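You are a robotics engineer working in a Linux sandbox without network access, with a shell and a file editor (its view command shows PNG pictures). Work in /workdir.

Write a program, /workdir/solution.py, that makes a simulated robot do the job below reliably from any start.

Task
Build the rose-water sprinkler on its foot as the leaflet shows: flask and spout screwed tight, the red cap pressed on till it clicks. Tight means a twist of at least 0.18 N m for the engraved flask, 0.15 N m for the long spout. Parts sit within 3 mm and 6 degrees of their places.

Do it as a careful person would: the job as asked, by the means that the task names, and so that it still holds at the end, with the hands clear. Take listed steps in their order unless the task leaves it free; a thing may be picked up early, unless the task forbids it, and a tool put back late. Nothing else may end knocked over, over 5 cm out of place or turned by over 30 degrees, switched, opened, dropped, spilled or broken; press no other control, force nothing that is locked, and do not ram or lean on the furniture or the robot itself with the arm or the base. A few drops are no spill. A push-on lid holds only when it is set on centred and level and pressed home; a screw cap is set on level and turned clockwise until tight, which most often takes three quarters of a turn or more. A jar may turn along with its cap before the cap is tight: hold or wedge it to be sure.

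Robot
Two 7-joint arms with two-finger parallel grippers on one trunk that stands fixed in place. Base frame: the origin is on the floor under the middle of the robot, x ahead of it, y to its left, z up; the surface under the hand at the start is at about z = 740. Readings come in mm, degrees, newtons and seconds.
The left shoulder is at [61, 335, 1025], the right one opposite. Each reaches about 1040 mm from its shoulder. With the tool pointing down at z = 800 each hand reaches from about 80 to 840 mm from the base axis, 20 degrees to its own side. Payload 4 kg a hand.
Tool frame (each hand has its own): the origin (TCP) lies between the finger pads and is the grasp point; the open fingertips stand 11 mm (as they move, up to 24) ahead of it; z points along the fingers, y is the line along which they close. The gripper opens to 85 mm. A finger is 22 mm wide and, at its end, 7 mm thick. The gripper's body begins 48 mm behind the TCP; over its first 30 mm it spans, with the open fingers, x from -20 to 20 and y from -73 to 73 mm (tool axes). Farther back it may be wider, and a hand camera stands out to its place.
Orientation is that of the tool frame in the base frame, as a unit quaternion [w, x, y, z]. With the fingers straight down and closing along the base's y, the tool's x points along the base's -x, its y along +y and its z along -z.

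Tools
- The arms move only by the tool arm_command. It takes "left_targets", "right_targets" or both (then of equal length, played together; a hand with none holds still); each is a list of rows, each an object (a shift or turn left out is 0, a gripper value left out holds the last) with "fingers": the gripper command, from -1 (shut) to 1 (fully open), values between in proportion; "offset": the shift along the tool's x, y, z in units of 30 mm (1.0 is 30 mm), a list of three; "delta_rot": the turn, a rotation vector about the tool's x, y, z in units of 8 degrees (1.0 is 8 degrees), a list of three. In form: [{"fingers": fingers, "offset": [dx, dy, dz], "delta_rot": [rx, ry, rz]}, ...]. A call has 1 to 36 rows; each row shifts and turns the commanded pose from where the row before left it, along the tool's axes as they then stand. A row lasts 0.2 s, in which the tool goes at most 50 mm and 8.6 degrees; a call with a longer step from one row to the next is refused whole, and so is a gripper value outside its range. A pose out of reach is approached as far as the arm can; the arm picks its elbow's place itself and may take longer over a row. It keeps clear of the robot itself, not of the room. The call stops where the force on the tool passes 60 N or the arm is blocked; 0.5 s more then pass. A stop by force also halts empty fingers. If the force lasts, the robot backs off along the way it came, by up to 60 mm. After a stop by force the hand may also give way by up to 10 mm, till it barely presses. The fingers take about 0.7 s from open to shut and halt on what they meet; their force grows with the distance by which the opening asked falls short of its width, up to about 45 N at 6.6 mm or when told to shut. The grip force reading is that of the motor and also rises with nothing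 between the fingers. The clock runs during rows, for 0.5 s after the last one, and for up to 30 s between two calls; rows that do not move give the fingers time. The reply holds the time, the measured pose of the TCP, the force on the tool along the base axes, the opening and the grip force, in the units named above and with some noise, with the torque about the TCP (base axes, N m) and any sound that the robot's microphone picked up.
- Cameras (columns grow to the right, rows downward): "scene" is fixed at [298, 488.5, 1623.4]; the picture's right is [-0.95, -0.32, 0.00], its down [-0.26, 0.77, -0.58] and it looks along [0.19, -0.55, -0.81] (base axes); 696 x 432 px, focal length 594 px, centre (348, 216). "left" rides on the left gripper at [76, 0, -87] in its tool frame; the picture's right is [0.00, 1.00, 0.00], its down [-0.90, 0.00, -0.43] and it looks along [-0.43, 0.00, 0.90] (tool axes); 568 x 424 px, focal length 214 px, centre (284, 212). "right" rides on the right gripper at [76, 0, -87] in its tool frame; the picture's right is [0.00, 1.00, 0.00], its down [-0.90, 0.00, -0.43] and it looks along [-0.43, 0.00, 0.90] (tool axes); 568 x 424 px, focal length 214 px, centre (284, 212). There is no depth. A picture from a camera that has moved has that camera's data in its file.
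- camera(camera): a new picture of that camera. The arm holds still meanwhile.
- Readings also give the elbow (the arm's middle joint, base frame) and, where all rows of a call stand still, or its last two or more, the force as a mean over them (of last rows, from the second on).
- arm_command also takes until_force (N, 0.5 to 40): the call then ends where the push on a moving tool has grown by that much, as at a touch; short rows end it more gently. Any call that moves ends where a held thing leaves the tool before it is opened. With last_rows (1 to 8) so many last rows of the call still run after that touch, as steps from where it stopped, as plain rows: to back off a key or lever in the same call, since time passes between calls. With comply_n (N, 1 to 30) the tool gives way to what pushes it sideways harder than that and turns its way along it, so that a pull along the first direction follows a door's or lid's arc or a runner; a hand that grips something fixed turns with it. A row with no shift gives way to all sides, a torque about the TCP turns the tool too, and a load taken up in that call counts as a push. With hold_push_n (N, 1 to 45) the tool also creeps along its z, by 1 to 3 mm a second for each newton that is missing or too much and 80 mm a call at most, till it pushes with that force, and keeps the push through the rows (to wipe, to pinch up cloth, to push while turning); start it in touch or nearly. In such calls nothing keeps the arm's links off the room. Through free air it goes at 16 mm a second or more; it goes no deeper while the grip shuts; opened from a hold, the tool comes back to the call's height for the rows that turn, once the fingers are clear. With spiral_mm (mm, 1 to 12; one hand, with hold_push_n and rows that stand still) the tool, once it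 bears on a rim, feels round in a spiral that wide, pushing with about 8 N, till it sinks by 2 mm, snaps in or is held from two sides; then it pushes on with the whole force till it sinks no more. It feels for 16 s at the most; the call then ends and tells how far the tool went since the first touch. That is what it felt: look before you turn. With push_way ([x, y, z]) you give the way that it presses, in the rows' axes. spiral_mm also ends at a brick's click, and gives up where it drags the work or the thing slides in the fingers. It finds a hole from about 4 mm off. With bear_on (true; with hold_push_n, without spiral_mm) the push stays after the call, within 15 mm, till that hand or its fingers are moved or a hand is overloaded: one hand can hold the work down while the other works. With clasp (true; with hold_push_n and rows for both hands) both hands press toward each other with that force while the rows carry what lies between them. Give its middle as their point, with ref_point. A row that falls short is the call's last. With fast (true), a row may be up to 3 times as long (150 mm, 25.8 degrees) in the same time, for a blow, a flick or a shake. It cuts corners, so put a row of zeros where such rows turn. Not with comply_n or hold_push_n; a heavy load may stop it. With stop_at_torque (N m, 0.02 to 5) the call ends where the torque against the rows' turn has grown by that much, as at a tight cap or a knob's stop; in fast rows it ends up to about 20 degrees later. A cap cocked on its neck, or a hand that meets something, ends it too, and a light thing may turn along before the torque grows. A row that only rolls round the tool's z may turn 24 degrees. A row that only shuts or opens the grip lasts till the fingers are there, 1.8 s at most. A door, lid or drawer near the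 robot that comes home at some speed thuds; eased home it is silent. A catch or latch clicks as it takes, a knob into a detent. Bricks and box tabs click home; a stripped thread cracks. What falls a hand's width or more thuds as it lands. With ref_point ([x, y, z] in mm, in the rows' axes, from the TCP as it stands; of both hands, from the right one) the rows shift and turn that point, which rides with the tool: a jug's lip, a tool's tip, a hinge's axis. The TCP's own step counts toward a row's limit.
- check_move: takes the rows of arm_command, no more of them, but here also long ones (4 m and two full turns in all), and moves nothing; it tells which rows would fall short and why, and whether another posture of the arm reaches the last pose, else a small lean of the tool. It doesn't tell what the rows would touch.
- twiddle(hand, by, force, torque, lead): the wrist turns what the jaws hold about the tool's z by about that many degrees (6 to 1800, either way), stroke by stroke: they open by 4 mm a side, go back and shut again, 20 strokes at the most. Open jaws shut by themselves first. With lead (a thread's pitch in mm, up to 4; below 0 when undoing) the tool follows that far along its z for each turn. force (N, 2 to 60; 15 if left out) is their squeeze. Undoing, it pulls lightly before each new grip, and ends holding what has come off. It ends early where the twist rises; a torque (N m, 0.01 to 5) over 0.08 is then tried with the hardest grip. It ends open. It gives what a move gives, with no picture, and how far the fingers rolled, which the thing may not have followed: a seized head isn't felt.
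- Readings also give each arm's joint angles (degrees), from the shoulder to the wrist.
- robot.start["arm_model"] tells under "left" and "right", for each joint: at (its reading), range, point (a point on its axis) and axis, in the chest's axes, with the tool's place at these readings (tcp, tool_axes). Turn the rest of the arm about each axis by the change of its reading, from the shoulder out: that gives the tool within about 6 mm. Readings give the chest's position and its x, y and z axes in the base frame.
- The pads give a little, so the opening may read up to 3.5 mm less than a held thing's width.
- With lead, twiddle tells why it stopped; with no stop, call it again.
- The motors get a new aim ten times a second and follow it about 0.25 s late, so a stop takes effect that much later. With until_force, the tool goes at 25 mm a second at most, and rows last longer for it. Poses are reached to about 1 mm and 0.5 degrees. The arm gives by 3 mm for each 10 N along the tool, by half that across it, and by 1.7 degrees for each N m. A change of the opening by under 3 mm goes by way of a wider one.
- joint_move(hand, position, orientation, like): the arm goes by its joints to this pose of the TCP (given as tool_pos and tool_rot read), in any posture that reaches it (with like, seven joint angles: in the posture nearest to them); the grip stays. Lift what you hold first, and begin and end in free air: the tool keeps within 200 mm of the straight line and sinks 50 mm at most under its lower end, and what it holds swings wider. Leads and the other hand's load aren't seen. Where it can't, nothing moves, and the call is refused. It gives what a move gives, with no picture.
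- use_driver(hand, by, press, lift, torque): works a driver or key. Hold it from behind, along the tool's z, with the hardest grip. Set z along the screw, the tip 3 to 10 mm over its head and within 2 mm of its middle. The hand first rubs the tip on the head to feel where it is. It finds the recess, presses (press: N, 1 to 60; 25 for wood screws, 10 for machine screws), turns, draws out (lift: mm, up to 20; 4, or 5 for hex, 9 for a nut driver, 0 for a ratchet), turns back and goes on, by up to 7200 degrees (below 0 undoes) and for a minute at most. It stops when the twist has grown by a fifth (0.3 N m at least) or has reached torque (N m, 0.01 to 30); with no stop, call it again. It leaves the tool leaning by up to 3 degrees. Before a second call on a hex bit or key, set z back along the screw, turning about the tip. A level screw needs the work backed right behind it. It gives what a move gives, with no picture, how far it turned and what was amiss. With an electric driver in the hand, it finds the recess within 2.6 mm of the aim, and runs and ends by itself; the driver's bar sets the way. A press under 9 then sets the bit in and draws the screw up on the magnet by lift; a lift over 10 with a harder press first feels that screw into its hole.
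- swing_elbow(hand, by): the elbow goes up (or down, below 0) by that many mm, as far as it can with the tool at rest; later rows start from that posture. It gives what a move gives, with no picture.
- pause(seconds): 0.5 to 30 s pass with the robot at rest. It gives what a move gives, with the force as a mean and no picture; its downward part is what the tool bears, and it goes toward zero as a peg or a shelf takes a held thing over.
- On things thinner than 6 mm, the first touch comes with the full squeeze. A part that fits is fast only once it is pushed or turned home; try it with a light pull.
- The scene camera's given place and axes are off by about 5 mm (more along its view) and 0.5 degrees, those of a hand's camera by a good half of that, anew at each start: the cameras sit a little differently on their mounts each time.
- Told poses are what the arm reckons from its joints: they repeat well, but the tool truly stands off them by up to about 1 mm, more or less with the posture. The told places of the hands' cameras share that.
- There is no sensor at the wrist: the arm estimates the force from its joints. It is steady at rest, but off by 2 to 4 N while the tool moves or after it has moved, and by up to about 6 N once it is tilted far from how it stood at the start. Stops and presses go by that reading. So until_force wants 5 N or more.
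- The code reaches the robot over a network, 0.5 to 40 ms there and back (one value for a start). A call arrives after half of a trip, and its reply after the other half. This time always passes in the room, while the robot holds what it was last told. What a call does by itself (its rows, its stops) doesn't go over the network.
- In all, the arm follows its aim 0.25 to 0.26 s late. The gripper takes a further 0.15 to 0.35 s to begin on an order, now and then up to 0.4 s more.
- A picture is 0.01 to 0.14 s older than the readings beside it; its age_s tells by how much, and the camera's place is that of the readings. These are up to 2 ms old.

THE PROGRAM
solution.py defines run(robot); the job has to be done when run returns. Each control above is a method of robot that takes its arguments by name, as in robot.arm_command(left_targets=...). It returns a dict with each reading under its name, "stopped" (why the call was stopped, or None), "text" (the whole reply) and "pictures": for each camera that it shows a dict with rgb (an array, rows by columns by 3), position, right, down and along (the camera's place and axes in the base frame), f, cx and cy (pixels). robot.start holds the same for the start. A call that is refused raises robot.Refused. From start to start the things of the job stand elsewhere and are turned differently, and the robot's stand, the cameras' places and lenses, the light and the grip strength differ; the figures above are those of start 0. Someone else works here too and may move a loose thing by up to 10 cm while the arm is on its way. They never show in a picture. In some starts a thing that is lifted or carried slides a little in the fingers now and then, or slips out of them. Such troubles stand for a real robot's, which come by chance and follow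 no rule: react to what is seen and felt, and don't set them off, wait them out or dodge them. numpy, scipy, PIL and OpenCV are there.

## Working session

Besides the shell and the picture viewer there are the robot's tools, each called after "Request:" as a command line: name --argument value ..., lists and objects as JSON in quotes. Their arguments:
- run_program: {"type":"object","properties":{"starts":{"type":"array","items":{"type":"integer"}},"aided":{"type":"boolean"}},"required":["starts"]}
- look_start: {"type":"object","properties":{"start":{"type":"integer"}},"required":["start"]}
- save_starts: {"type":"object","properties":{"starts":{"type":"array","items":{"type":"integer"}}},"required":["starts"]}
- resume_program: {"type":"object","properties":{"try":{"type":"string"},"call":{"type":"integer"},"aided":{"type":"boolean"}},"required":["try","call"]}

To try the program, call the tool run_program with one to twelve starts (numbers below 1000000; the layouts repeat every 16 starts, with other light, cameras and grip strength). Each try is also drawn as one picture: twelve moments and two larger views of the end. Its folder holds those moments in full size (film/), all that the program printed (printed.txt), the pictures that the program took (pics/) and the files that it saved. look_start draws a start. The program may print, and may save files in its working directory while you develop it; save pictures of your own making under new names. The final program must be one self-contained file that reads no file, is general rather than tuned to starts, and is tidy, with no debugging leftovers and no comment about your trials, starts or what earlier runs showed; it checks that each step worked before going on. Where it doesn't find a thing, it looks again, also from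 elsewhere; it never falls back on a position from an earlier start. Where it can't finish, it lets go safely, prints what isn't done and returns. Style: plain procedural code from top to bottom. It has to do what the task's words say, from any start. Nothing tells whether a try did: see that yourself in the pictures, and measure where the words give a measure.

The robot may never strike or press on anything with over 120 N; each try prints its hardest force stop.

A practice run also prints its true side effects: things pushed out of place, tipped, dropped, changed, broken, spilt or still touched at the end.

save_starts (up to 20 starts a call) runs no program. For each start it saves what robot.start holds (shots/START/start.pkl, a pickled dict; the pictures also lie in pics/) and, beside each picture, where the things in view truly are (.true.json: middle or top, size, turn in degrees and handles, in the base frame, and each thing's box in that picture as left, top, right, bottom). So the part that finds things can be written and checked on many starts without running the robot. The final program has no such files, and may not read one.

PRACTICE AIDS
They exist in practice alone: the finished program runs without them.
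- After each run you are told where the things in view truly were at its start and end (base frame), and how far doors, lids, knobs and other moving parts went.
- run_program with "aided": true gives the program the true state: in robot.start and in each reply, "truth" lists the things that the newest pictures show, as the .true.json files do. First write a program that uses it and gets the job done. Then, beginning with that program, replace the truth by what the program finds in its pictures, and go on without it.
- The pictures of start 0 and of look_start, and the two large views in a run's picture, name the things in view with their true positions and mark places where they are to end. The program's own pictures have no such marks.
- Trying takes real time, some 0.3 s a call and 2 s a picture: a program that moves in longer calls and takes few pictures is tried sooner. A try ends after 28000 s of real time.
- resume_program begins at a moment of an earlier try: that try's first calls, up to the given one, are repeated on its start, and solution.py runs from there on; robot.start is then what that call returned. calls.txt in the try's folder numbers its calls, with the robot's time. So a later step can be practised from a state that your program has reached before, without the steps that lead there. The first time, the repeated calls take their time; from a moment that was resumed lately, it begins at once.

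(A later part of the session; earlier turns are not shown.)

View /workdir/v/scene1.png

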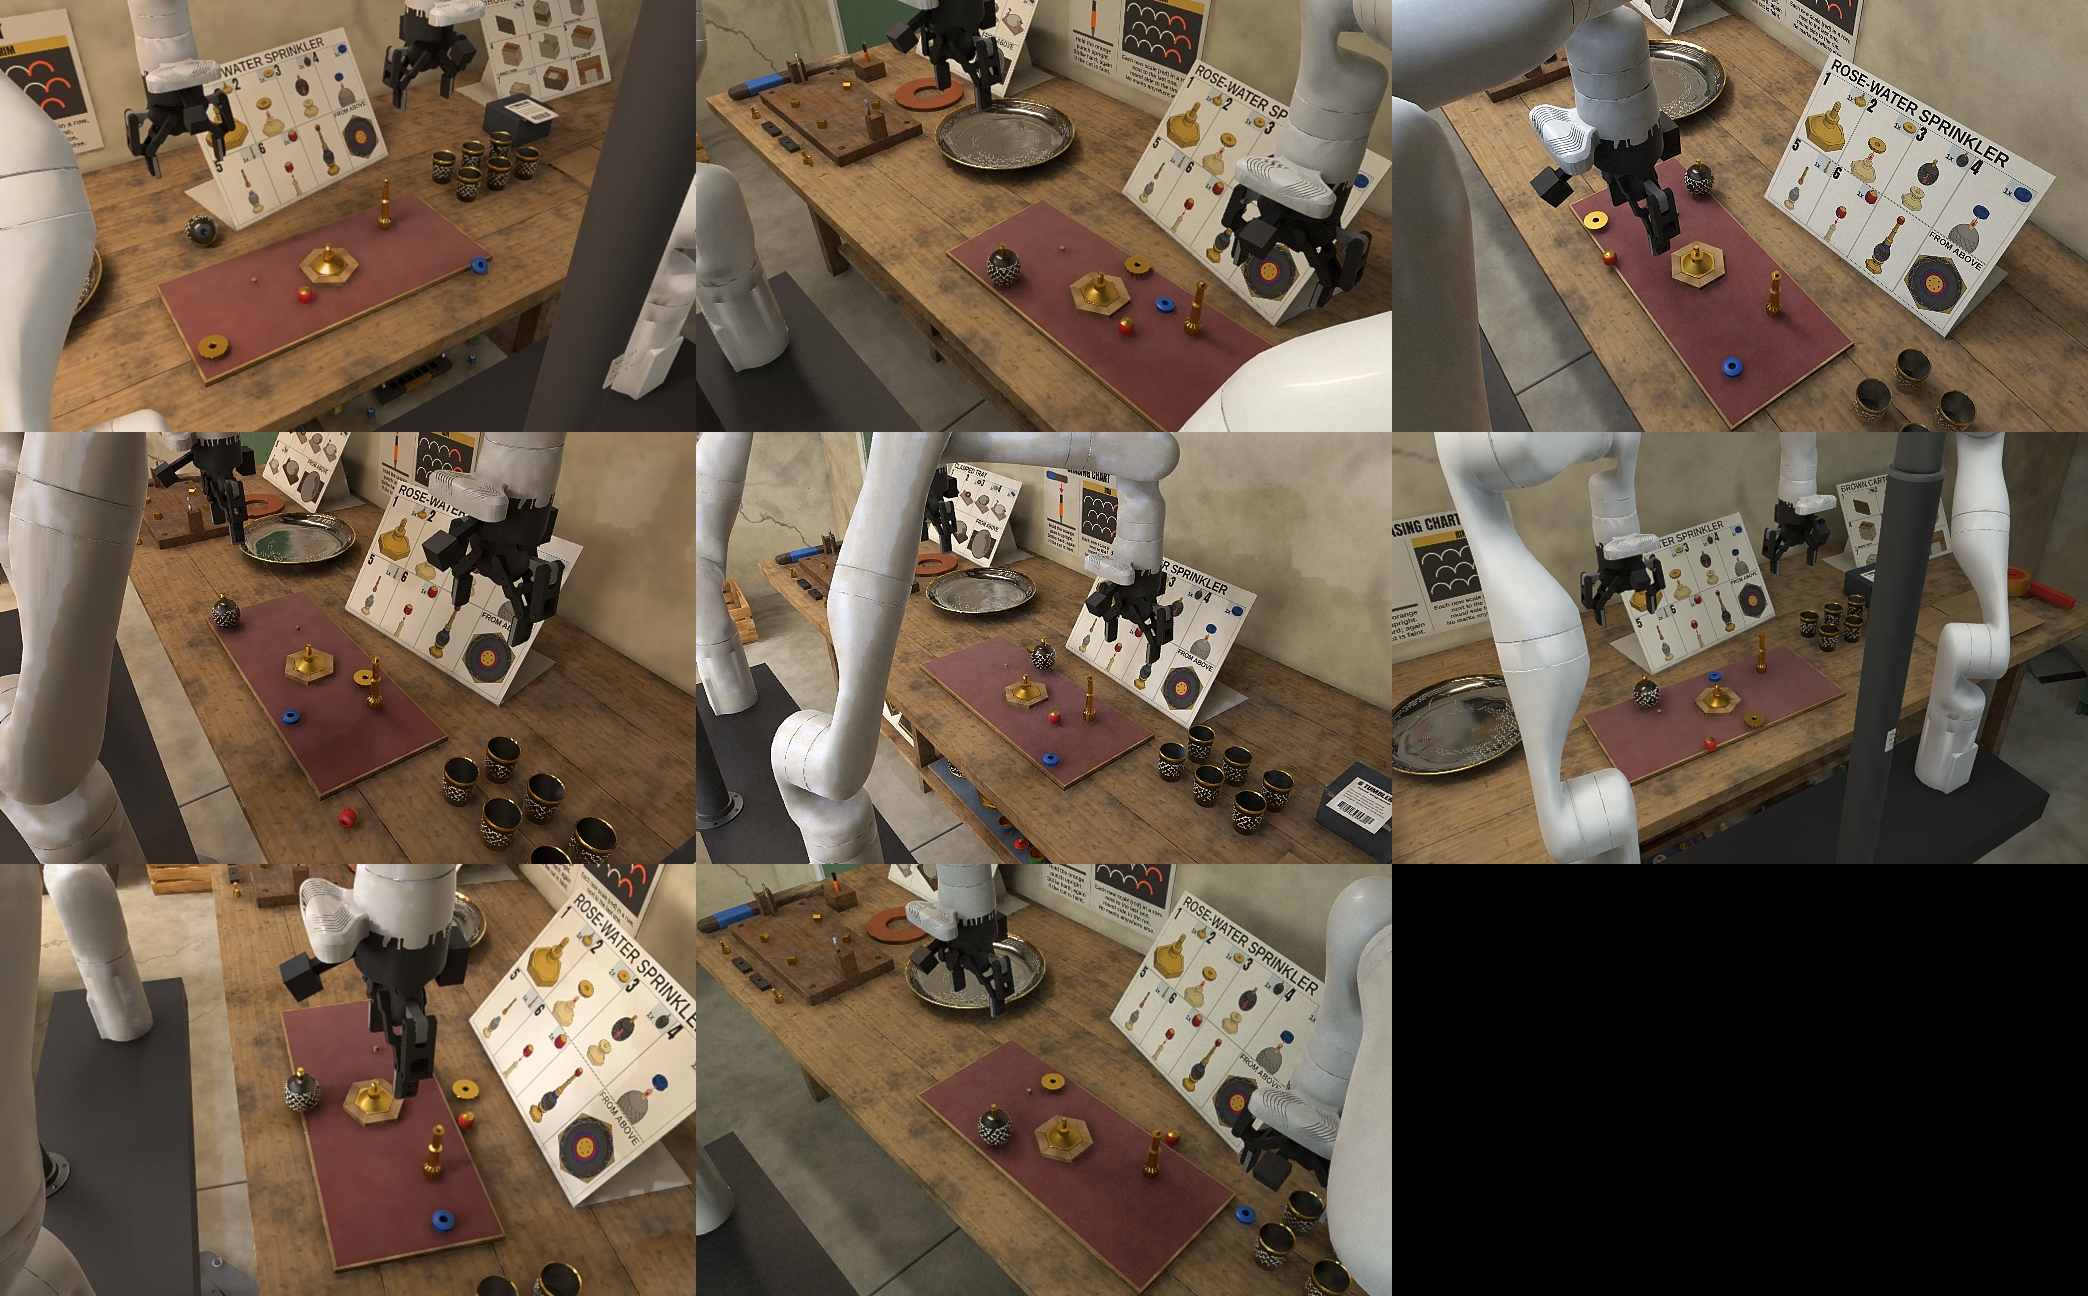

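```bash
cd /workdir; cat > base.py <<'E'
import numpy as np, cv2, pickle, json
from scipy.spatial.transform import Rotation as Rot
np.set_printoptions(precision=1, suppress=True)
DOWN = np.diag([-1.0, 1.0, -1.0])
S = {}
def rotv(v):
    return Rot.from_rotvec(np.radians(np.asarray(v, float))).as_matrix()
def pose(hand):
    r = S['r']
    w, x, y, z = r[hand + '_tool_rot']
    return np.array(r[hand + '_tool_pos'], float), Rot.from_quat([x, y, z, w]).as_matrix()
def rows_to(p0, R0, p1, R1, step=45.0, turn=8.0):
    rv = Rot.from_matrix(R0.T @ R1).as_rotvec()
    n = max(1, int(np.ceil(max(np.linalg.norm(p1 - p0) / step, np.degrees(np.linalg.norm(rv)) / turn))))
    rows = []
    for i in range(n):
        Ri = R0 @ Rot.from_rotvec(rv * i / n).as_matrix()
        rows.append({'offset': list(Ri.T @ (p1 - p0) / n / 30), 'delta_rot': list(np.degrees(rv) / n / 8)})
    return rows
def cmd(hand, rows, **kw):
    for i in range(0, len(rows), 36):
        S['r'] = S['robot'].arm_command(**{hand + '_targets': rows[i:i + 36]}, **kw)
    return S['r']
def move(hand, p, R=None, step=45.0, fingers=None, **kw):
    p0, R0 = pose(hand)
    R = R0 if R is None else R
    rows = rows_to(p0, R0, np.array(p, float), R, step)
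    if fingers is not None:
        rows[0]['fingers'] = fingers
    r = cmd(hand, rows, **kw)
    p1, R1 = pose(hand)
    print('move', hand, np.array(p, float), 'err', p1 - p, round(np.degrees(Rot.from_matrix(R.T @ R1).magnitude()), 2), r['stopped'], r[hand + '_force'], r[hand+'_width'], 't', r['time'], list(r['pictures']))
    return r
def grip(hand, w):
    r = cmd(hand, [{'fingers': float(np.clip(w / 42.5 - 1, -1, 1))}])
    print('grip', hand, w, r[hand + '_width'], r[hand + '_finger_force'], r['stopped'])
    return r
def snap(cam, name=None):
    r = S['robot'].camera(camera=cam)
    S['r'] = r
    if name:
        pickle.dump(r, open(name + '.pkl', 'wb'))
    return r['pictures'][cam]
def truth(r=None):
    r = r or S['r']
    return {t['name']: t for t in r['truth']}
E
cat > ex1.py <<'E'
def run(robot):
    S['robot'] = robot; S['r'] = robot.start
    T = truth()
    print(T.keys())
    h = 'right'
    move('left', [400, 400, 1050], DOWN)
    print(S['r']['text'])
    # leaflet
    L = np.array(T['sprinkler leaflet']['centre'])
    R = rotv([0, -35, 0]) @ DOWN
    move(h, [L[0] - 150, L[1], 1000], R)
    snap(h, 'leaf')
    print(S['r']['text'], S['r'].keys())
    move(h, [450, -50, 1000], DOWN)
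    for n in ['sprinkler foot', 'fluted cup', 'blue ring', 'red cap', 'engraved flask', 'long spout']:
        c = np.array(T[n]['centre']); top = T[n]['foot_top_z'][1]
        move(h, [c[0], c[1], 930], DOWN)
        move(h, [c[0], c[1], top + 25], DOWN)
        snap(h, n.split()[1] + '_top')
        move(h, [c[0], c[1], 930], DOWN)
    snap('scene', 'sc')
E
cat base.py ex1.py > solution.py
```

```text
(no output)
```

Request:
run_program --starts '[0]' --aided true

```text
start 0: the program crashed; ended at 4 s after 3 calls; force stops 0; side effects: none; picture: runs/002_start0/film.png
truly, at the start (base frame, mm): fluted cup middle [458.0, -109.0, 758.0], turned -166.0 degrees; blue ring middle [350.0, 29.0, 746.0], turned -165.0 degrees; engraved flask middle [455.0, 191.0, 792.0], turned -103.0 degrees; long spout middle [565.0, -170.0, 806.0], turned -90.0 degrees; red cap middle [419.0, 45.0, 764.0], turned -128.0 degrees; tumbler middle [575.0, -382.0, 769.0], turned -90.0 degrees; tumbler middle [656.0, -382.0, 769.0], turned -90.0 degrees; sprinkler foot middle [515.0, -20.0, 779.0], turned -90.0 degrees; tumbler middle [575.0, -463.0, 769.0], turned -90.0 degrees; red work board middle [515.0, -20.0, 751.0], turned -90.0 degrees; tumbler middle [656.0, -463.0, 769.0], turned -90.0 degrees; tumbler middle [575.0, -544.0, 769.0], turned -90.0 degrees; tumbler middle [656.0, -544.0, 769.0], turned -90.0 degrees; sprinkler leaflet middle [845.0, -78.0, 873.0], turned -89.0 degrees
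truly, at the end (base frame, mm): fluted cup middle [458.0, -109.0, 758.0], turned -166.0 degrees; blue ring middle [350.0, 29.0, 746.0], turned -165.0 degrees; engraved flask middle [455.0, 191.0, 792.0], turned -103.0 degrees; long spout middle [565.0, -170.0, 806.0], turned -90.0 degrees; red cap middle [419.0, 45.0, 764.0], turned -128.0 degrees; sprinkler leaflet middle [845.0, -78.0, 873.0], turned -89.0 degrees; sprinkler foot middle [515.0, -20.0, 779.0], turned -90.0 degrees; red work board middle [515.0, -20.0, 751.0], turned -90.0 degrees; tumbler middle [656.0, -382.0, 769.0], turned -90.0 degrees; tumbler middle [575.0, -382.0, 769.0], turned -90.0 degrees; unfinished tray middle [725.0, 475.0, 761.0], turned -150.0 degrees
dict_keys(['fluted cup', 'blue ring', 'engraved flask', 'long spout', 'red cap', 'tumbler', 'sprinkler foot', 'red work board', 'sprinkler leaflet'])
move left [ 400.  400. 1050.] err [1.  0.1 0.5] 0.16 None [-0.9, -1.7, -0.2] 85.3 t 2.3 []
time: 2.3
left_tool_pos: [401.0, 400.1, 1050.5]
left_tool_rot: [0.001, 0.0, 1.0, -0.001]
left_force: [-0.9, -1.7, -0.2]
left_moment: [0.28, -0.34, 0.07]
left_width: 85.3
left_finger_force: 0.0
left_joint angles: [-65.7, 15.6, -67.5, 97.8, 14.7, 76.5, 175.4]
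left_elbow: [96.0, 432.0, 1431.9]
right_tool_pos: [484.7, -246.4, 1013.3]
right_tool_rot: [0.0, 0.0, 1.0, 0.001]
right_force: [0.7, 0.5, -0.3]
right_moment: [0.08, 0.13, 0.13]
right_width: 85.3
right_finger_force: 0.1
right_joint angles: [-30.0, 33.7, -68.0, 88.5, 31.6, 79.2, 139.4]
right_elbow: [252.9, -452.1, 1378.1]
left joints allow a turn about the tool's z of: [50.0, -360.0]
chest position: [0.2, -0.1, 1024.9]
chest axes: [[1.0, 0.0, 0.0], [0.0, 1.0, 0.0001], [0.0, -0.0001, 1.0]]
move right [ 695.  -78. 1000.] err [-0.2  0.6 -0.3] 0.3 None [0.4, 1.3, 0.2] 85.3 t 4.2 []
taken dict_keys(['stopped', 'text', 'taken', 'truth', 'pictures'])
Traceback (most recent call last):
  File "solution.py", line 60, in run
    move(h, [450, -50, 1000], DOWN)
    ~~~~^^^^^^^^^^^^^^^^^^^^^^^^^^^
  File "solution.py", line 25, in move
    p0, R0 = pose(hand)
             ~~~~^^^^^^
  File "solution.py", line 10, in pose
    w, x, y, z = r[hand + '_tool_rot']
                 ~^^^^^^^^^^^^^^^^^^^^
KeyError: 'right_tool_rot'
```

```bash
cd /workdir; python3 - <<'E'
s=open('base.py').read()
s=s.replace("""    S['r'] = r
    if name:
        pickle.dump(r, open(name + '.pkl', 'wb'))""","""    S['truth'] = r.get('truth')
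    if name:
        pickle.dump((r, {k: v for k, v in S['r'].items() if k != 'pictures'}), open(name + '.pkl', 'wb'))""")
s=s.replace("""    r = r or S['r']
    return {t['name']: t for t in r['truth']}""","""    return {t['name']: t for t in (S.get('truth') or S['robot'].start['truth'])}""")
open('base.py','w').write(s)
E
sed -i "s/    print(S\['r'\]\['text'\], S\['r'\].keys())/    print(S['r'].keys())/; /^    print(S\['r'\]\['text'\])/d" ex1.py; cat base.py ex1.py > solution.py; ls -R runs | head -40
```

```text
runs:
002_start0

runs/002_start0:
calls.txt
film
film.png
leaf.pkl
pics
printed.txt
solution.py

runs/002_start0/film:
00_0s.png
01_0s.png
02_0s.png
03_0s.png
04_0s.png
05_0s.png
06_4s.png
07_4s.png
08_4s.png
09_4s.png
10_4s.png
11_4s.png

runs/002_start0/pics:
000_left.json
000_left.png
000_right.json
000_right.png
000_scene.json
000_scene.png
003_right.json
003_right.png
```

Request:
run_program --starts '[0]' --aided true

```text
start 0: the program ran to its end; ended at 31 s after 29 calls; force stops 0; side effects: none; picture: runs/003_start0/film.png
truly, at the start (base frame, mm): fluted cup middle [458.0, -109.0, 758.0], turned -166.0 degrees; blue ring middle [350.0, 29.0, 746.0], turned -165.0 degrees; engraved flask middle [455.0, 191.0, 792.0], turned -103.0 degrees; long spout middle [565.0, -170.0, 806.0], turned -90.0 degrees; red cap middle [419.0, 45.0, 764.0], turned -128.0 degrees; tumbler middle [575.0, -382.0, 769.0], turned -90.0 degrees; tumbler middle [656.0, -382.0, 769.0], turned -90.0 degrees; sprinkler foot middle [515.0, -20.0, 779.0], turned -90.0 degrees; tumbler middle [575.0, -463.0, 769.0], turned -90.0 degrees; red work board middle [515.0, -20.0, 751.0], turned -90.0 degrees; tumbler middle [656.0, -463.0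, 769.0], turned -90.0 degrees; tumbler middle [575.0, -544.0, 769.0], turned -90.0 degrees; tumbler middle [656.0, -544.0, 769.0], turned -90.0 degrees; sprinkler leaflet middle [845.0, -78.0, 873.0], turned -89.0 degrees
truly, at the end (base frame, mm): fluted cup middle [454.0, -192.0, 758.0], turned -166.0 degrees; blue ring middle [350.0, 29.0, 746.0], turned -165.0 degrees; engraved flask middle [455.0, 191.0, 792.0], turned -103.0 degrees; long spout middle [565.0, -170.0, 806.0], turned -90.0 degrees; red cap middle [419.0, 45.0, 764.0], turned -128.0 degrees; sprinkler foot middle [515.0, -20.0, 779.0], turned -90.0 degrees; red work board middle [515.0, -20.0, 751.0], turned -90.0 degrees; tumbler middle [575.0, -382.0, 769.0], turned -90.0 degrees; tumbler middle [656.0, -382.0, 769.0], turned -90.0 degrees; sprinkler leaflet middle [845.0, -78.0, 873.0], turned -89.0 degrees; tumbler middle [575.0, -463.0, 769.0], turned -90.0 degrees; tumbler middle [656.0, -463.0, 769.0], turned -90.0 degrees; tumbler middle [575.0, -544.0, 769.0], turned -90.0 degrees; tumbler middle [656.0, -544.0, 769.0], turned -90.0 degrees; unfinished tray middle [725.0, 475.0, 761.0], turned -150.0 degrees
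dict_keys(['fluted cup', 'blue ring', 'engraved flask', 'long spout', 'red cap', 'tumbler', 'sprinkler foot', 'red work board', 'sprinkler leaflet'])
move left [ 400.  400. 1050.] err [1.  0.1 0.5] 0.16 None [-0.9, -1.7, -0.2] 85.3 t 2.3 []
move right [ 695.  -78. 1000.] err [-0.2  0.6 -0.3] 0.3 None [0.4, 1.3, 0.2] 85.3 t 4.2 []
dict_keys(['stopped', 'text', 'time', 'left_tool_pos', 'left_tool_rot', 'left_force', 'left_moment', 'left_width', 'left_finger_force', 'left_joint angles', 'left_elbow', 'right_tool_pos', 'right_tool_rot', 'right_force', 'right_moment', 'right_width', 'right_finger_force', 'right_joint angles', 'right_elbow', "right joints allow a turn about the tool's z of", 'chest position', 'chest axes', 'truth', 'pictures'])
move right [ 450.  -50. 1000.] err [ 0.  -1.3 -0.4] 0.63 None [2.8, -0.6, 1.1] 85.3 t 6.0 []
move right [515. -20. 930.] err [-0.4  0.3 -1.7] 0.26 None [1.7, 0.7, 1.1] 85.3 t 7.2 []
move right [515. -20. 832.] err [0.1 0.2 1. ] 0.16 None [1.0, -0.9, 1.1] 85.3 t 8.3 []
move right [515. -20. 930.] err [-0.5 -0.3  0.9] 0.2 None [1.4, 0.1, 0.3] 85.3 t 9.7 []
move right [ 458. -109.  930.] err [-0.4 -0.5 -0.4] 0.34 None [0.5, -1.0, 0.4] 85.3 t 10.8 []
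move right [ 458. -109.  789.] err [-0.5  0.7 -1.1] 0.67 None [1.3, -0.3, 1.5] 85.3 t 12.1 []
move right [ 458. -109.  930.] err [ 0.1 -1.1  0.7] 0.38 None [1.1, -0.3, 1.4] 85.3 t 13.7 []
move right [350.  29. 930.] err [0.5 0.1 0.7] 0.53 None [2.1, -0.4, 0.0] 85.3 t 15.0 []
move right [350.  29. 777.] err [-1.3  0.4 -0.6] 0.56 None [0.2, -1.3, -0.2] 85.3 t 16.5 []
move right [350.  29. 930.] err [-0.5 -0.1  0.9] 0.34 None [2.2, 0.1, 0.6] 85.3 t 17.9 []
move right [419.  45. 930.] err [ 0.3  0.4 -0.3] 0.5 None [0.5, -0.1, -0.8] 85.3 t 18.8 []
move right [419.  45. 801.] err [ 0.6  0.1 -0.4] 0.41 None [1.3, -1.0, 0.0] 85.3 t 19.9 []
move right [419.  45. 930.] err [ 0.1 -0.9  0.7] 0.47 None [1.3, 0.6, -1.0] 85.3 t 21.1 []
move right [455. 191. 930.] err [ 0.4  0.1 -2.5] 0.71 None [1.8, 0.5, -0.6] 85.3 t 22.4 []
move right [455. 191. 858.] err [1.3 0.5 0.8] 0.26 None [1.2, -0.5, 0.8] 85.3 t 23.4 []
move right [455. 191. 930.] err [-0.5 -0.2  1. ] 0.38 None [1.8, 0.1, 0.4] 85.3 t 24.5 []
move right [ 565. -170.  930.] err [ 0.5  1.1 -0.7] 0.28 None [1.7, 1.0, 0.8] 85.3 t 27.6 []
move right [ 565. -170.  885.] err [ 0.6 -0.6  0.1] 0.49 None [0.5, 0.3, 1.7] 85.3 t 29.0 []
move right [ 565. -170.  930.] err [-0.5 -0.1 -0.8] 0.34 None [1.7, -0.7, 1.1] 85.3 t 30.6 []
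```

```bash
cd /workdir; ls runs/003_start0 runs/003_start0/pics; cat runs/003_start0/calls.txt | head -8; cat > mont.py <<'E'
import sys,cv2,numpy as np
# mont.py out cols scale crop(x0,y0,x1,y1|all) files...
out,cols,sc,crop=sys.argv[1],int(sys.argv[2]),float(sys.argv[3]),sys.argv[4]
ims=[]
for f in sys.argv[5:]:
    im=cv2.imread(f)
    if crop!='all':
        x0,y0,x1,y1=map(int,crop.split(','));im=im[y0:y1,x0:x1]
    im=cv2.resize(im,None,fx=sc,fy=sc,interpolation=cv2.INTER_CUBIC if sc>1 else cv2.INTER_AREA)
    lab='/'.join(f.split('/')[-3:]).replace('/pics/',' ').replace('.png','')
    cv2.putText(im,lab,(3,12),0,0.4,(0,255,255),1)
    ims.append(im)
h=max(i.shape[0] for i in ims);w=max(i.shape[1] for i in ims)
rows=-(-len(ims)//cols)
W=np.zeros((rows*h,cols*w,3),np.uint8)
for k,i in enumerate(ims): W[k//cols*h:k//cols*h+i.shape[0],k%cols*w:k%cols*w+i.shape[1]]=i
cv2.imwrite(out,W)
E
P=runs/003_start0/pics; L=($(ls $P/*_right.png)); python3 mont.py v/a.png 1 2.5 all ${L[1]};  python3 mont.py v/b.png 3 1 all ${L[@]:2}
```

```text
runs/003_start0:
calls.txt
cap_top.pkl
cup_top.pkl
film
film.png
flask_top.pkl
foot_top.pkl
leaf.pkl
pics
printed.txt
ring_top.pkl
sc.pkl
solution.py
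spout_top.pkl

runs/003_start0/pics:
000_left.json
000_left.png
000_right.json
000_right.png
000_scene.json
000_scene.png
003_right.json
003_right.png
008_right.json
008_right.png
013_right.json
013_right.png
017_right.json
017_right.png
022_right.json
022_right.png
027_right.json
027_right.png
032_right.json
032_right.png
034_scene.json
034_scene.png
1 2.3 s arm_command
2 4.2 s arm_command
3 4.2 s camera
4 6.0 s arm_command
5 7.2 s arm_command
6 8.3 s arm_command
7 8.4 s camera
8 9.7 s arm_command
```

View /workdir/v/a.png

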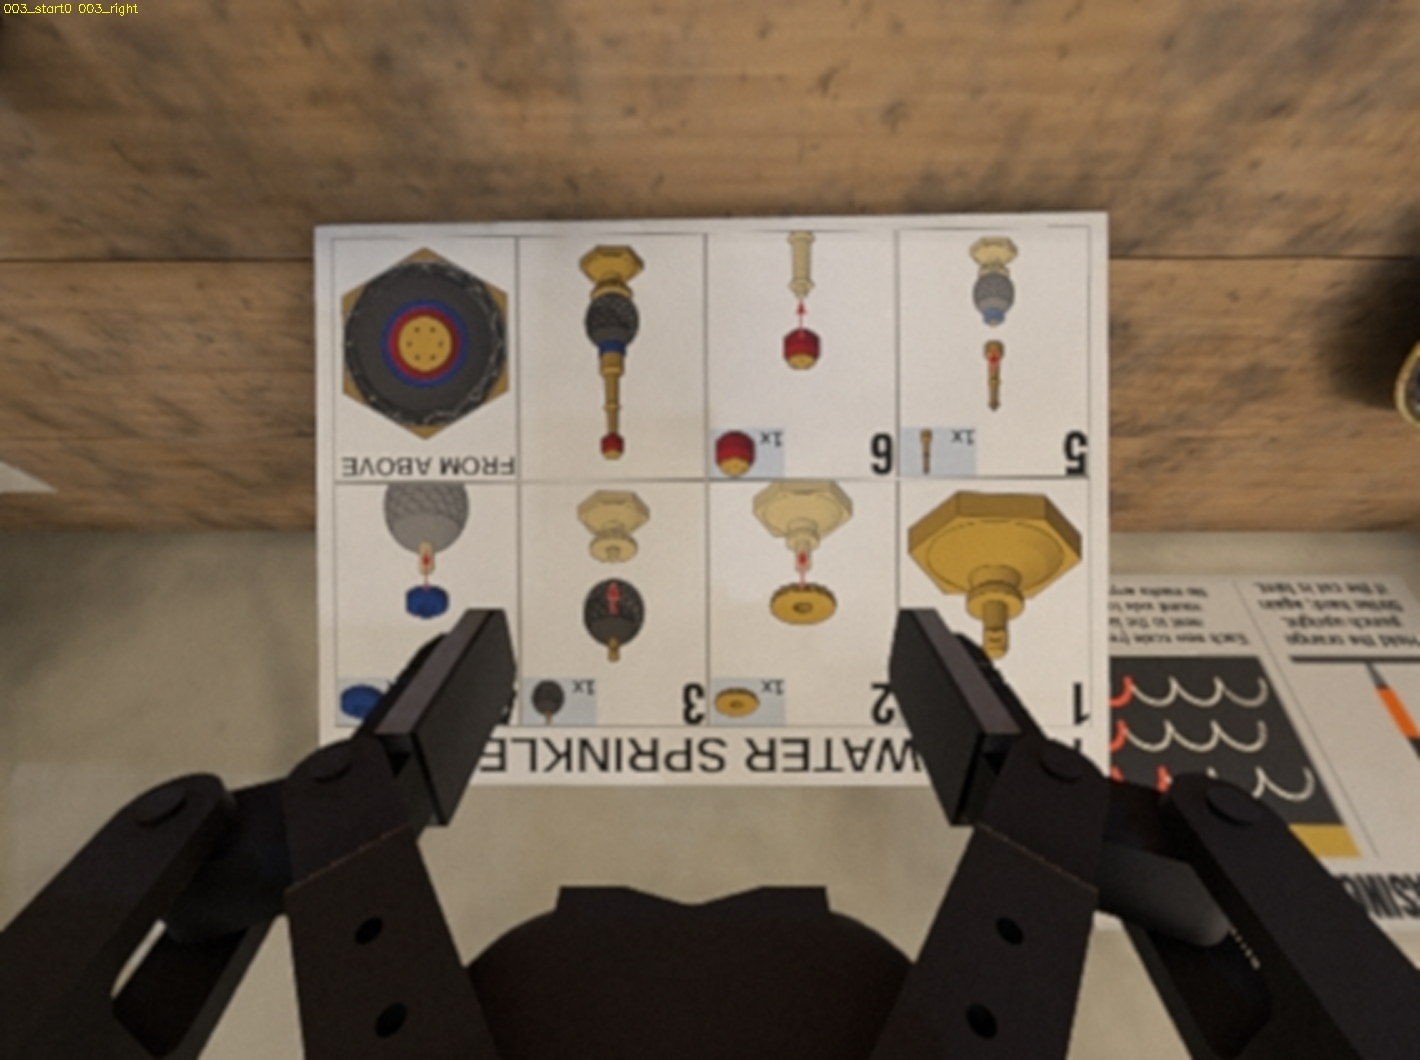

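View /workdir/v/b.png

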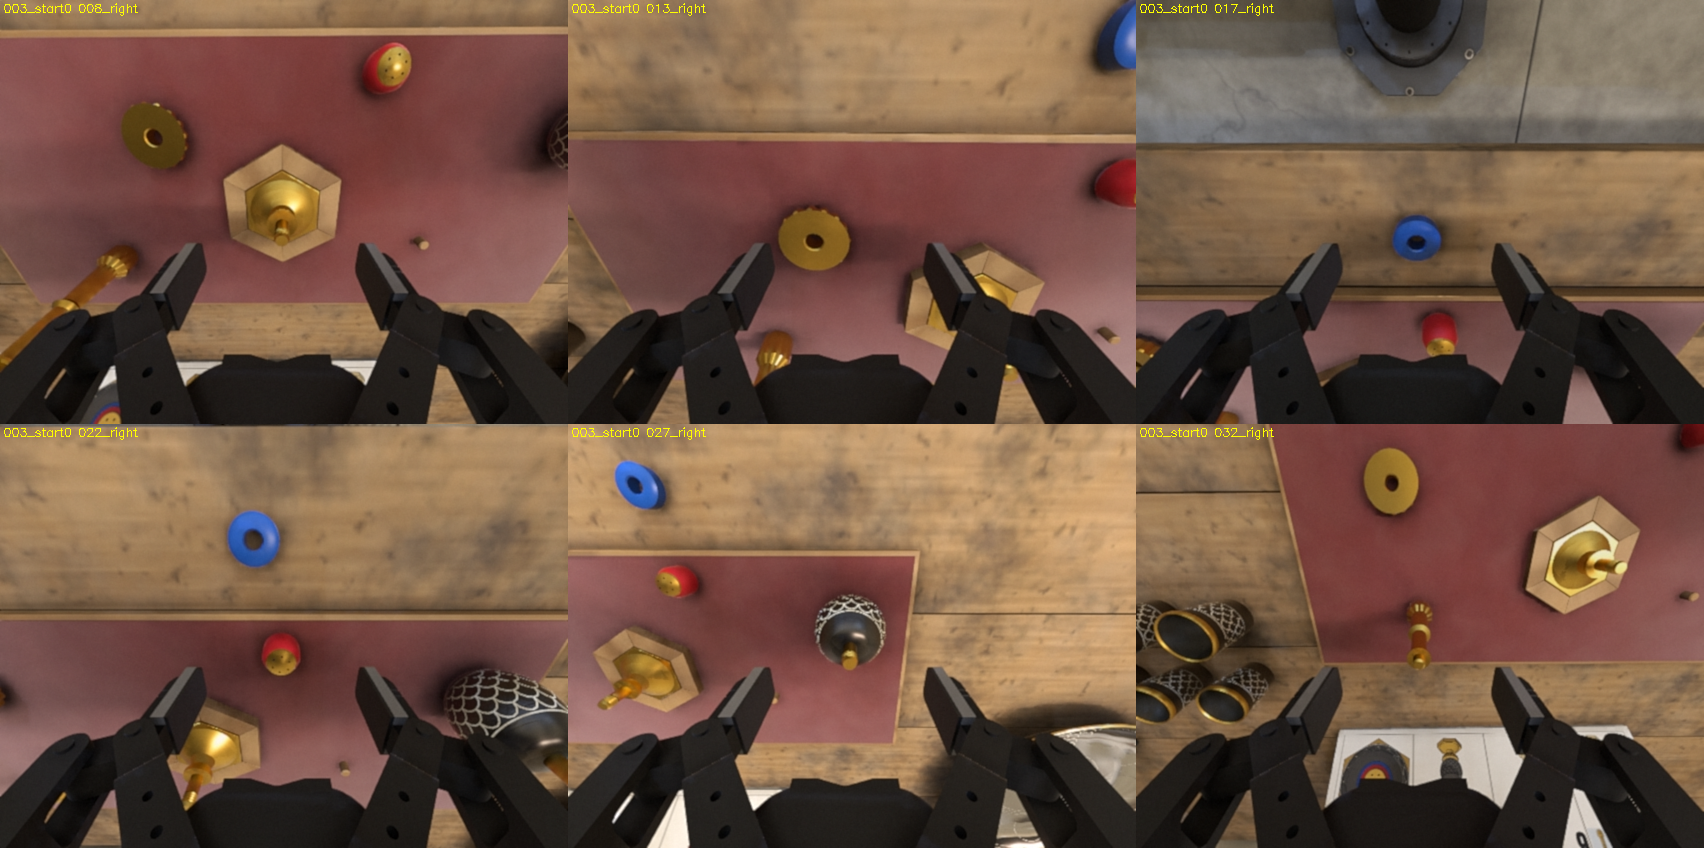

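Request:
run_program --starts '[15]' --aided true

```text
start 15: the program ran to its end; ended at 34 s after 14 calls; force stops 0; side effects: none; picture: runs/004_start15/film.png
truly, at the start (base frame, mm): fluted cup middle [646.0, 139.0, 758.0], turned -105.0 degrees; blue ring middle [663.0, -269.0, 746.0], turned 114.0 degrees; engraved flask middle [485.0, 114.0, 792.0], turned 70.0 degrees; long spout middle [615.0, -120.0, 806.0], turned -90.0 degrees; red cap middle [706.0, -97.0, 752.0], turned -179.0 degrees; tumbler middle [625.0, -332.0, 769.0], turned -90.0 degrees; tumbler middle [625.0, -413.0, 769.0], turned -90.0 degrees; sprinkler foot middle [565.0, 30.0, 779.0], turned -90.0 degrees; tumbler middle [706.0, -332.0, 769.0], turned -90.0 degrees; tumbler middle [625.0, -494.0, 769.0], turned -90.0 degrees; tumbler middle [706.0, -413.0, 769.0], turned -90.0 degrees; red work board middle [565.0, 30.0, 751.0], turned -90.0 degrees; tumbler middle [706.0, -494.0, 769.0], turned -90.0 degrees; shipping label middle [743.0, -620.0, 815.0], turned -90.0 degrees; brown carton left wall middle [515.0, -640.0, 748.0], turned to 2.0 degrees (shut 90.0, open 0.0); brown carton left top flap middle [593.0, -640.0, 748.0], turned to 0.0 degrees (shut 90.0, open 0.0)
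truly, at the end (base frame, mm): fluted cup middle [646.0, 139.0, 758.0], turned -105.0 degrees; blue ring middle [663.0, -269.0, 746.0], turned 114.0 degrees; engraved flask middle [485.0, 114.0, 792.0], turned 70.0 degrees; long spout middle [615.0, -120.0, 806.0], turned -90.0 degrees; red cap middle [706.0, -97.0, 752.0], turned -179.0 degrees; sprinkler foot middle [565.0, 30.0, 779.0], turned -90.0 degrees; red work board middle [565.0, 30.0, 751.0], turned -90.0 degrees; tumbler middle [625.0, -332.0, 769.0], turned -90.0 degrees; tumbler middle [625.0, -413.0, 769.0], turned -90.0 degrees; tumbler middle [625.0, -494.0, 769.0], turned -90.0 degrees; tumbler middle [706.0, -332.0, 769.0], turned -90.0 degrees; tumbler middle [706.0, -413.0, 769.0], turned -90.0 degrees; brown carton left bottom flap middle [438.0, -640.0, 748.0], turned to 0.0 degrees (shut 90.0, open 0.0); tumbler middle [706.0, -494.0, 769.0], turned -90.0 degrees; brown carton left wall middle [515.0, -640.0, 748.0], turned to 2.0 degrees (shut 90.0, open 0.0)
truly, parts that move: brown carton left wall turns from 90 (shut) to 0 (open) degrees: 2 at the start, 2 to 2 on the way, 2 at the end; brown carton left top flap turns from 90 (shut) to 0 (open) degrees: 0 at the start, 0 to 0 on the way, 0 at the end; brown carton left bottom flap turns from 90 (shut) to 0 (open) degrees: 0 at the start, 0 to 0 on the way, 0 at the end
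move left [ 400.  420. 1050.] err [0.3 0.3 0.7] 0.26 None [-0.6, -1.0, -0.4] 85.1 t 2.4 []
move right [ 588.7 -129.6  960. ] err [ 0.3 -0.   0.3] 0.22 None [-1.1, -0.7, 0.4] 85.1 t 6.5 []
move right [ 588.7 -129.6  828. ] err [ 0.1 -0.   0.1] 0.3 None [-0.6, -1.2, 1.2] 85.1 t 12.3 []
move right [ 588.7 -129.6  960. ] err [-0.1 -0.4 -0.9] 0.16 None [-0.4, -0.5, 0.5] 85.1 t 14.1 []
move right [537.  30. 960.] err [ 0.3 -0.2  0.4] 0.23 None [0.7, -0.9, 0.3] 85.1 t 16.3 []
move right [537.  30. 828.] err [0.5 0.6 0. ] 0.33 None [0.3, -0.4, 1.4] 85.1 t 22.1 []
move right [537.  30. 960.] err [-0.5  0.1  0.1] 0.08 None [0.8, 0.6, 0.4] 85.1 t 24.0 []
move right [ 400. -300. 1000.] err [0.4 0.3 0.6] 0.28 None [-0.1, 1.6, -0.2] 85.1 t 26.5 []
move left [475.6 117.4 960. ] err [-1.7 -1.2 -0.5] 0.32 None [-3.2, -0.3, 0.3] 85.1 t 31.0 []
move left [475.6 117.4 828. ] err [ 0.6 -1.6 98.9] 0.57 None [-3.2, -1.7, 0.1] 85.1 t 32.8 []
move left [475.6 117.4 960. ] err [-0.3 -0.3  0.7] 0.38 None [-3.7, -0.4, -0.5] 85.1 t 33.6 []
```

```bash
cd /workdir; python3 - <<'E'
import pickle,cv2,numpy as np
ims=[]
for n in ['spout','foot','flask']:
    r,rd=pickle.load(open(f'runs/004_start15/{n}_side.pkl','rb'))
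    pc=list(r['pictures'].values())[0]
    ims.append(cv2.resize(pc['rgb'][40:400,144:424,::-1],None,fx=2.5,fy=2.5,interpolation=cv2.INTER_CUBIC)[::-1,::-1])
print(rd['text'])
cv2.imwrite('v/a.png',np.hstack(ims))
E
```

```text
time: 32.8
left_tool_pos: [476.2, 115.8, 926.9]
left_tool_rot: [0.451, 0.157, 0.875, -0.08]
left_force: [-3.2, -1.7, 0.1]
left_moment: [-0.2, 0.0, 0.8]
left_width: 85.1
left_finger_force: 0.0
left_joint angles: [-14.8, 60.1, -86.3, 144.9, 126.3, 86.5, 60.3]
left_elbow: [407.1, 433.1, 1239.9]
left hand out of reach, approached as far as the arm can: row 2 (row 2: joint 4 at its end (1 is at the shoulder); short by 12.0 mm and 0.0 degrees)
right_tool_pos: [400.5, -299.5, 1000.7]
right_tool_rot: [-0.001, 0.002, 1.0, 0.0]
right_force: [0.1, 1.0, -0.3]
right_moment: [-0.21, -0.05, 0.03]
right_width: 85.1
right_finger_force: 0.0
right_joint angles: [-53.1, 29.7, -84.7, 105.4, 30.8, 74.1, 139.7]
right_elbow: [173.0, -498.9, 1393.2]
left joints allow a turn about the tool's z of: [130.0, -250.0]
chest position: [-0.0, -0.0, 1024.7]
chest axes: [[1.0, 0.0, 0.0], [0.0, 1.0, 0.0], [0.0, 0.0, 1.0]]
```

View /workdir/v/a.png

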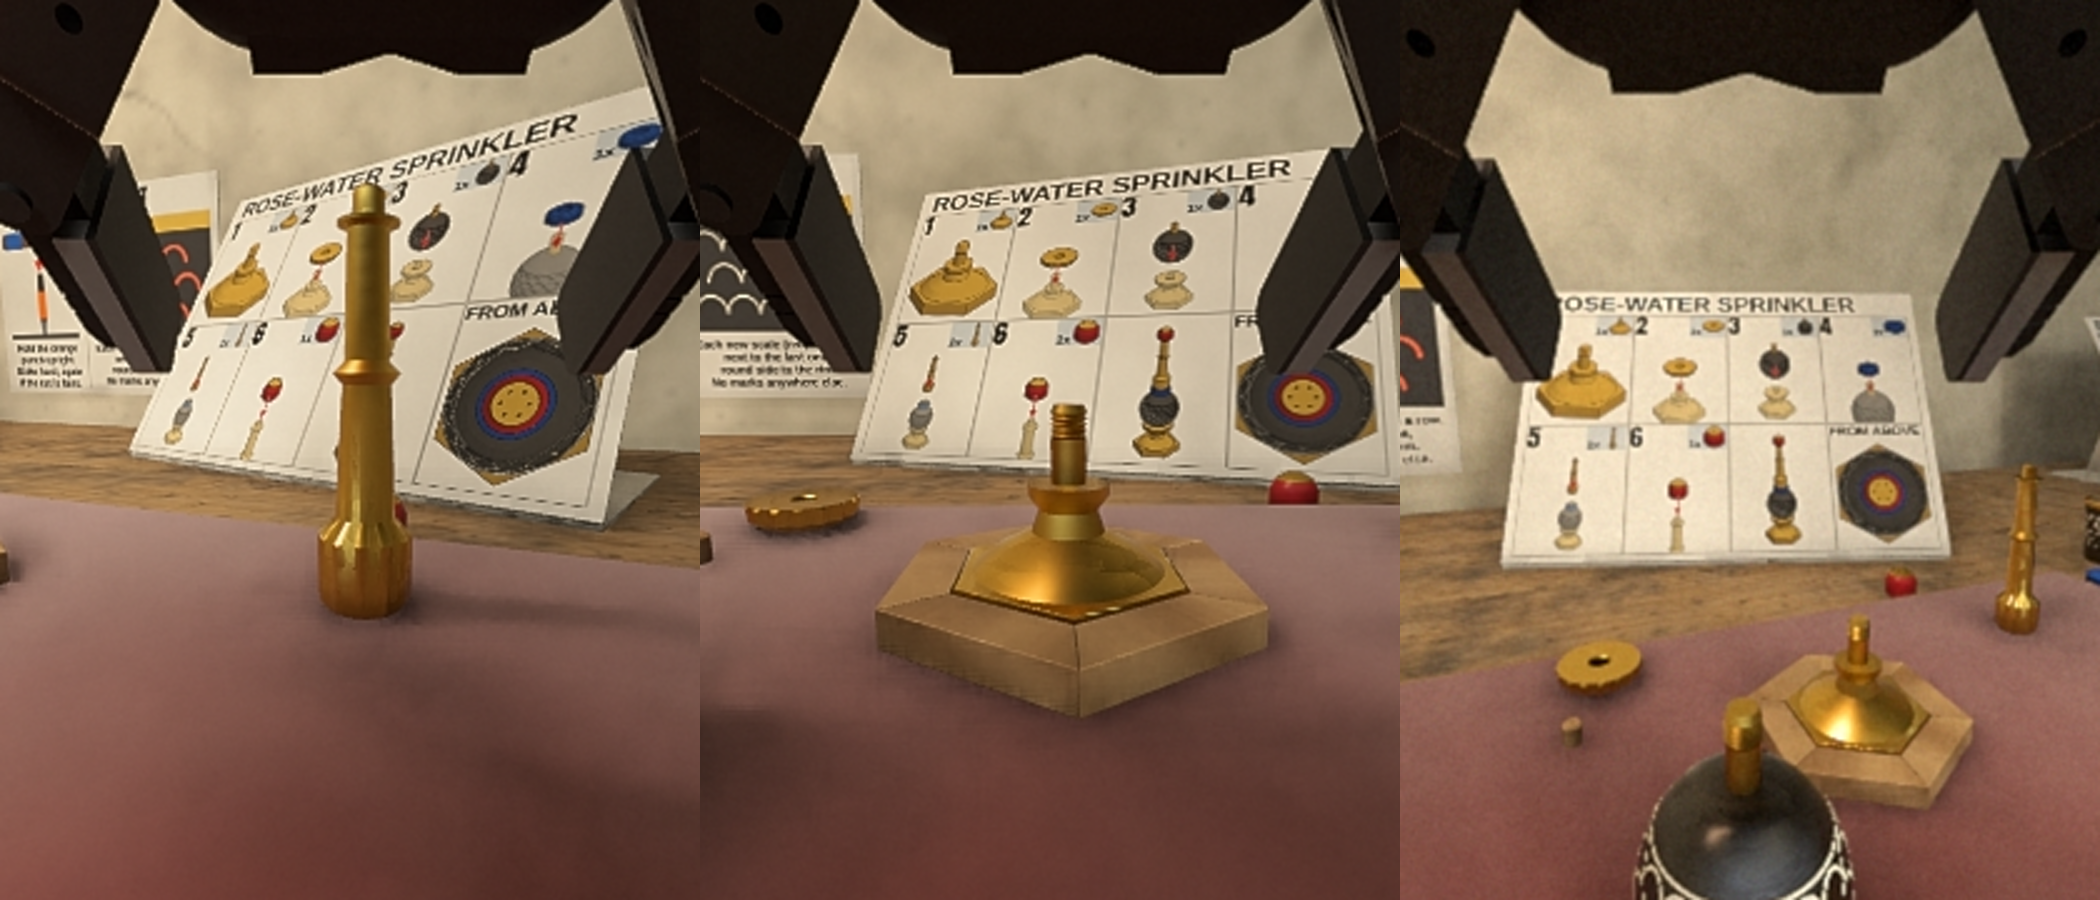

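```bash
cd /workdir; cat > rect.py <<'E'
import pickle,cv2,numpy as np
def rect(pc,c,z0,z1,hw=35,s=8):
    c=np.array(c,float)
    d=c[:2]-pc['position'][:2];d/=np.linalg.norm(d)
    e=np.array([d[1],-d[0],0])
    U,Z=np.meshgrid(np.arange(-hw*s,hw*s)/s,z1-np.arange(int((z1-z0)*s))/s)
    P=np.array([c[0],c[1],0])+U[...,None]*e+Z[...,None]*np.array([0,0,1.])-pc['position']
    a=P@pc['along'];u=pc['cx']+pc['f']*(P@pc['right'])/a-.5;v=pc['cy']+pc['f']*(P@pc['down'])/a-.5
    im=cv2.remap(pc['rgb'][...,::-1].copy(),u.astype('f'),v.astype('f'),cv2.INTER_CUBIC)
    ov=im.copy()
    for z in range(int(z0),int(z1)):
        if (z-z0-5)%10==0:
            y=int((z1-z)*s);cv2.line(ov,(0,y),(2*hw*s,y),(255,255,0),1);cv2.putText(im,str(z-z0-5),(0,y),0,.45,(0,255,255),1)
    for x in range(-30,31,10):
        cv2.line(ov,((x+hw)*s,0),((x+hw)*s,9999),(255,255,0),1)
    return cv2.addWeighted(im,.7,ov,.3,0)
if __name__=='__main__':
    g=lambda n:list(pickle.load(open(f'runs/004_start15/{n}_side.pkl','rb'))[0]['pictures'].values())[0]
    cv2.imwrite('v/a.png',np.hstack([rect(g('spout'),[615,-120],747,867,25),rect(g('foot'),[565,30],747,867,45),rect(g('foot'),[646,139],747,867,30),rect(g('foot'),[706,-97],735,855,20)]))
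E
python3 rect.py
```

```text
(no output)
```

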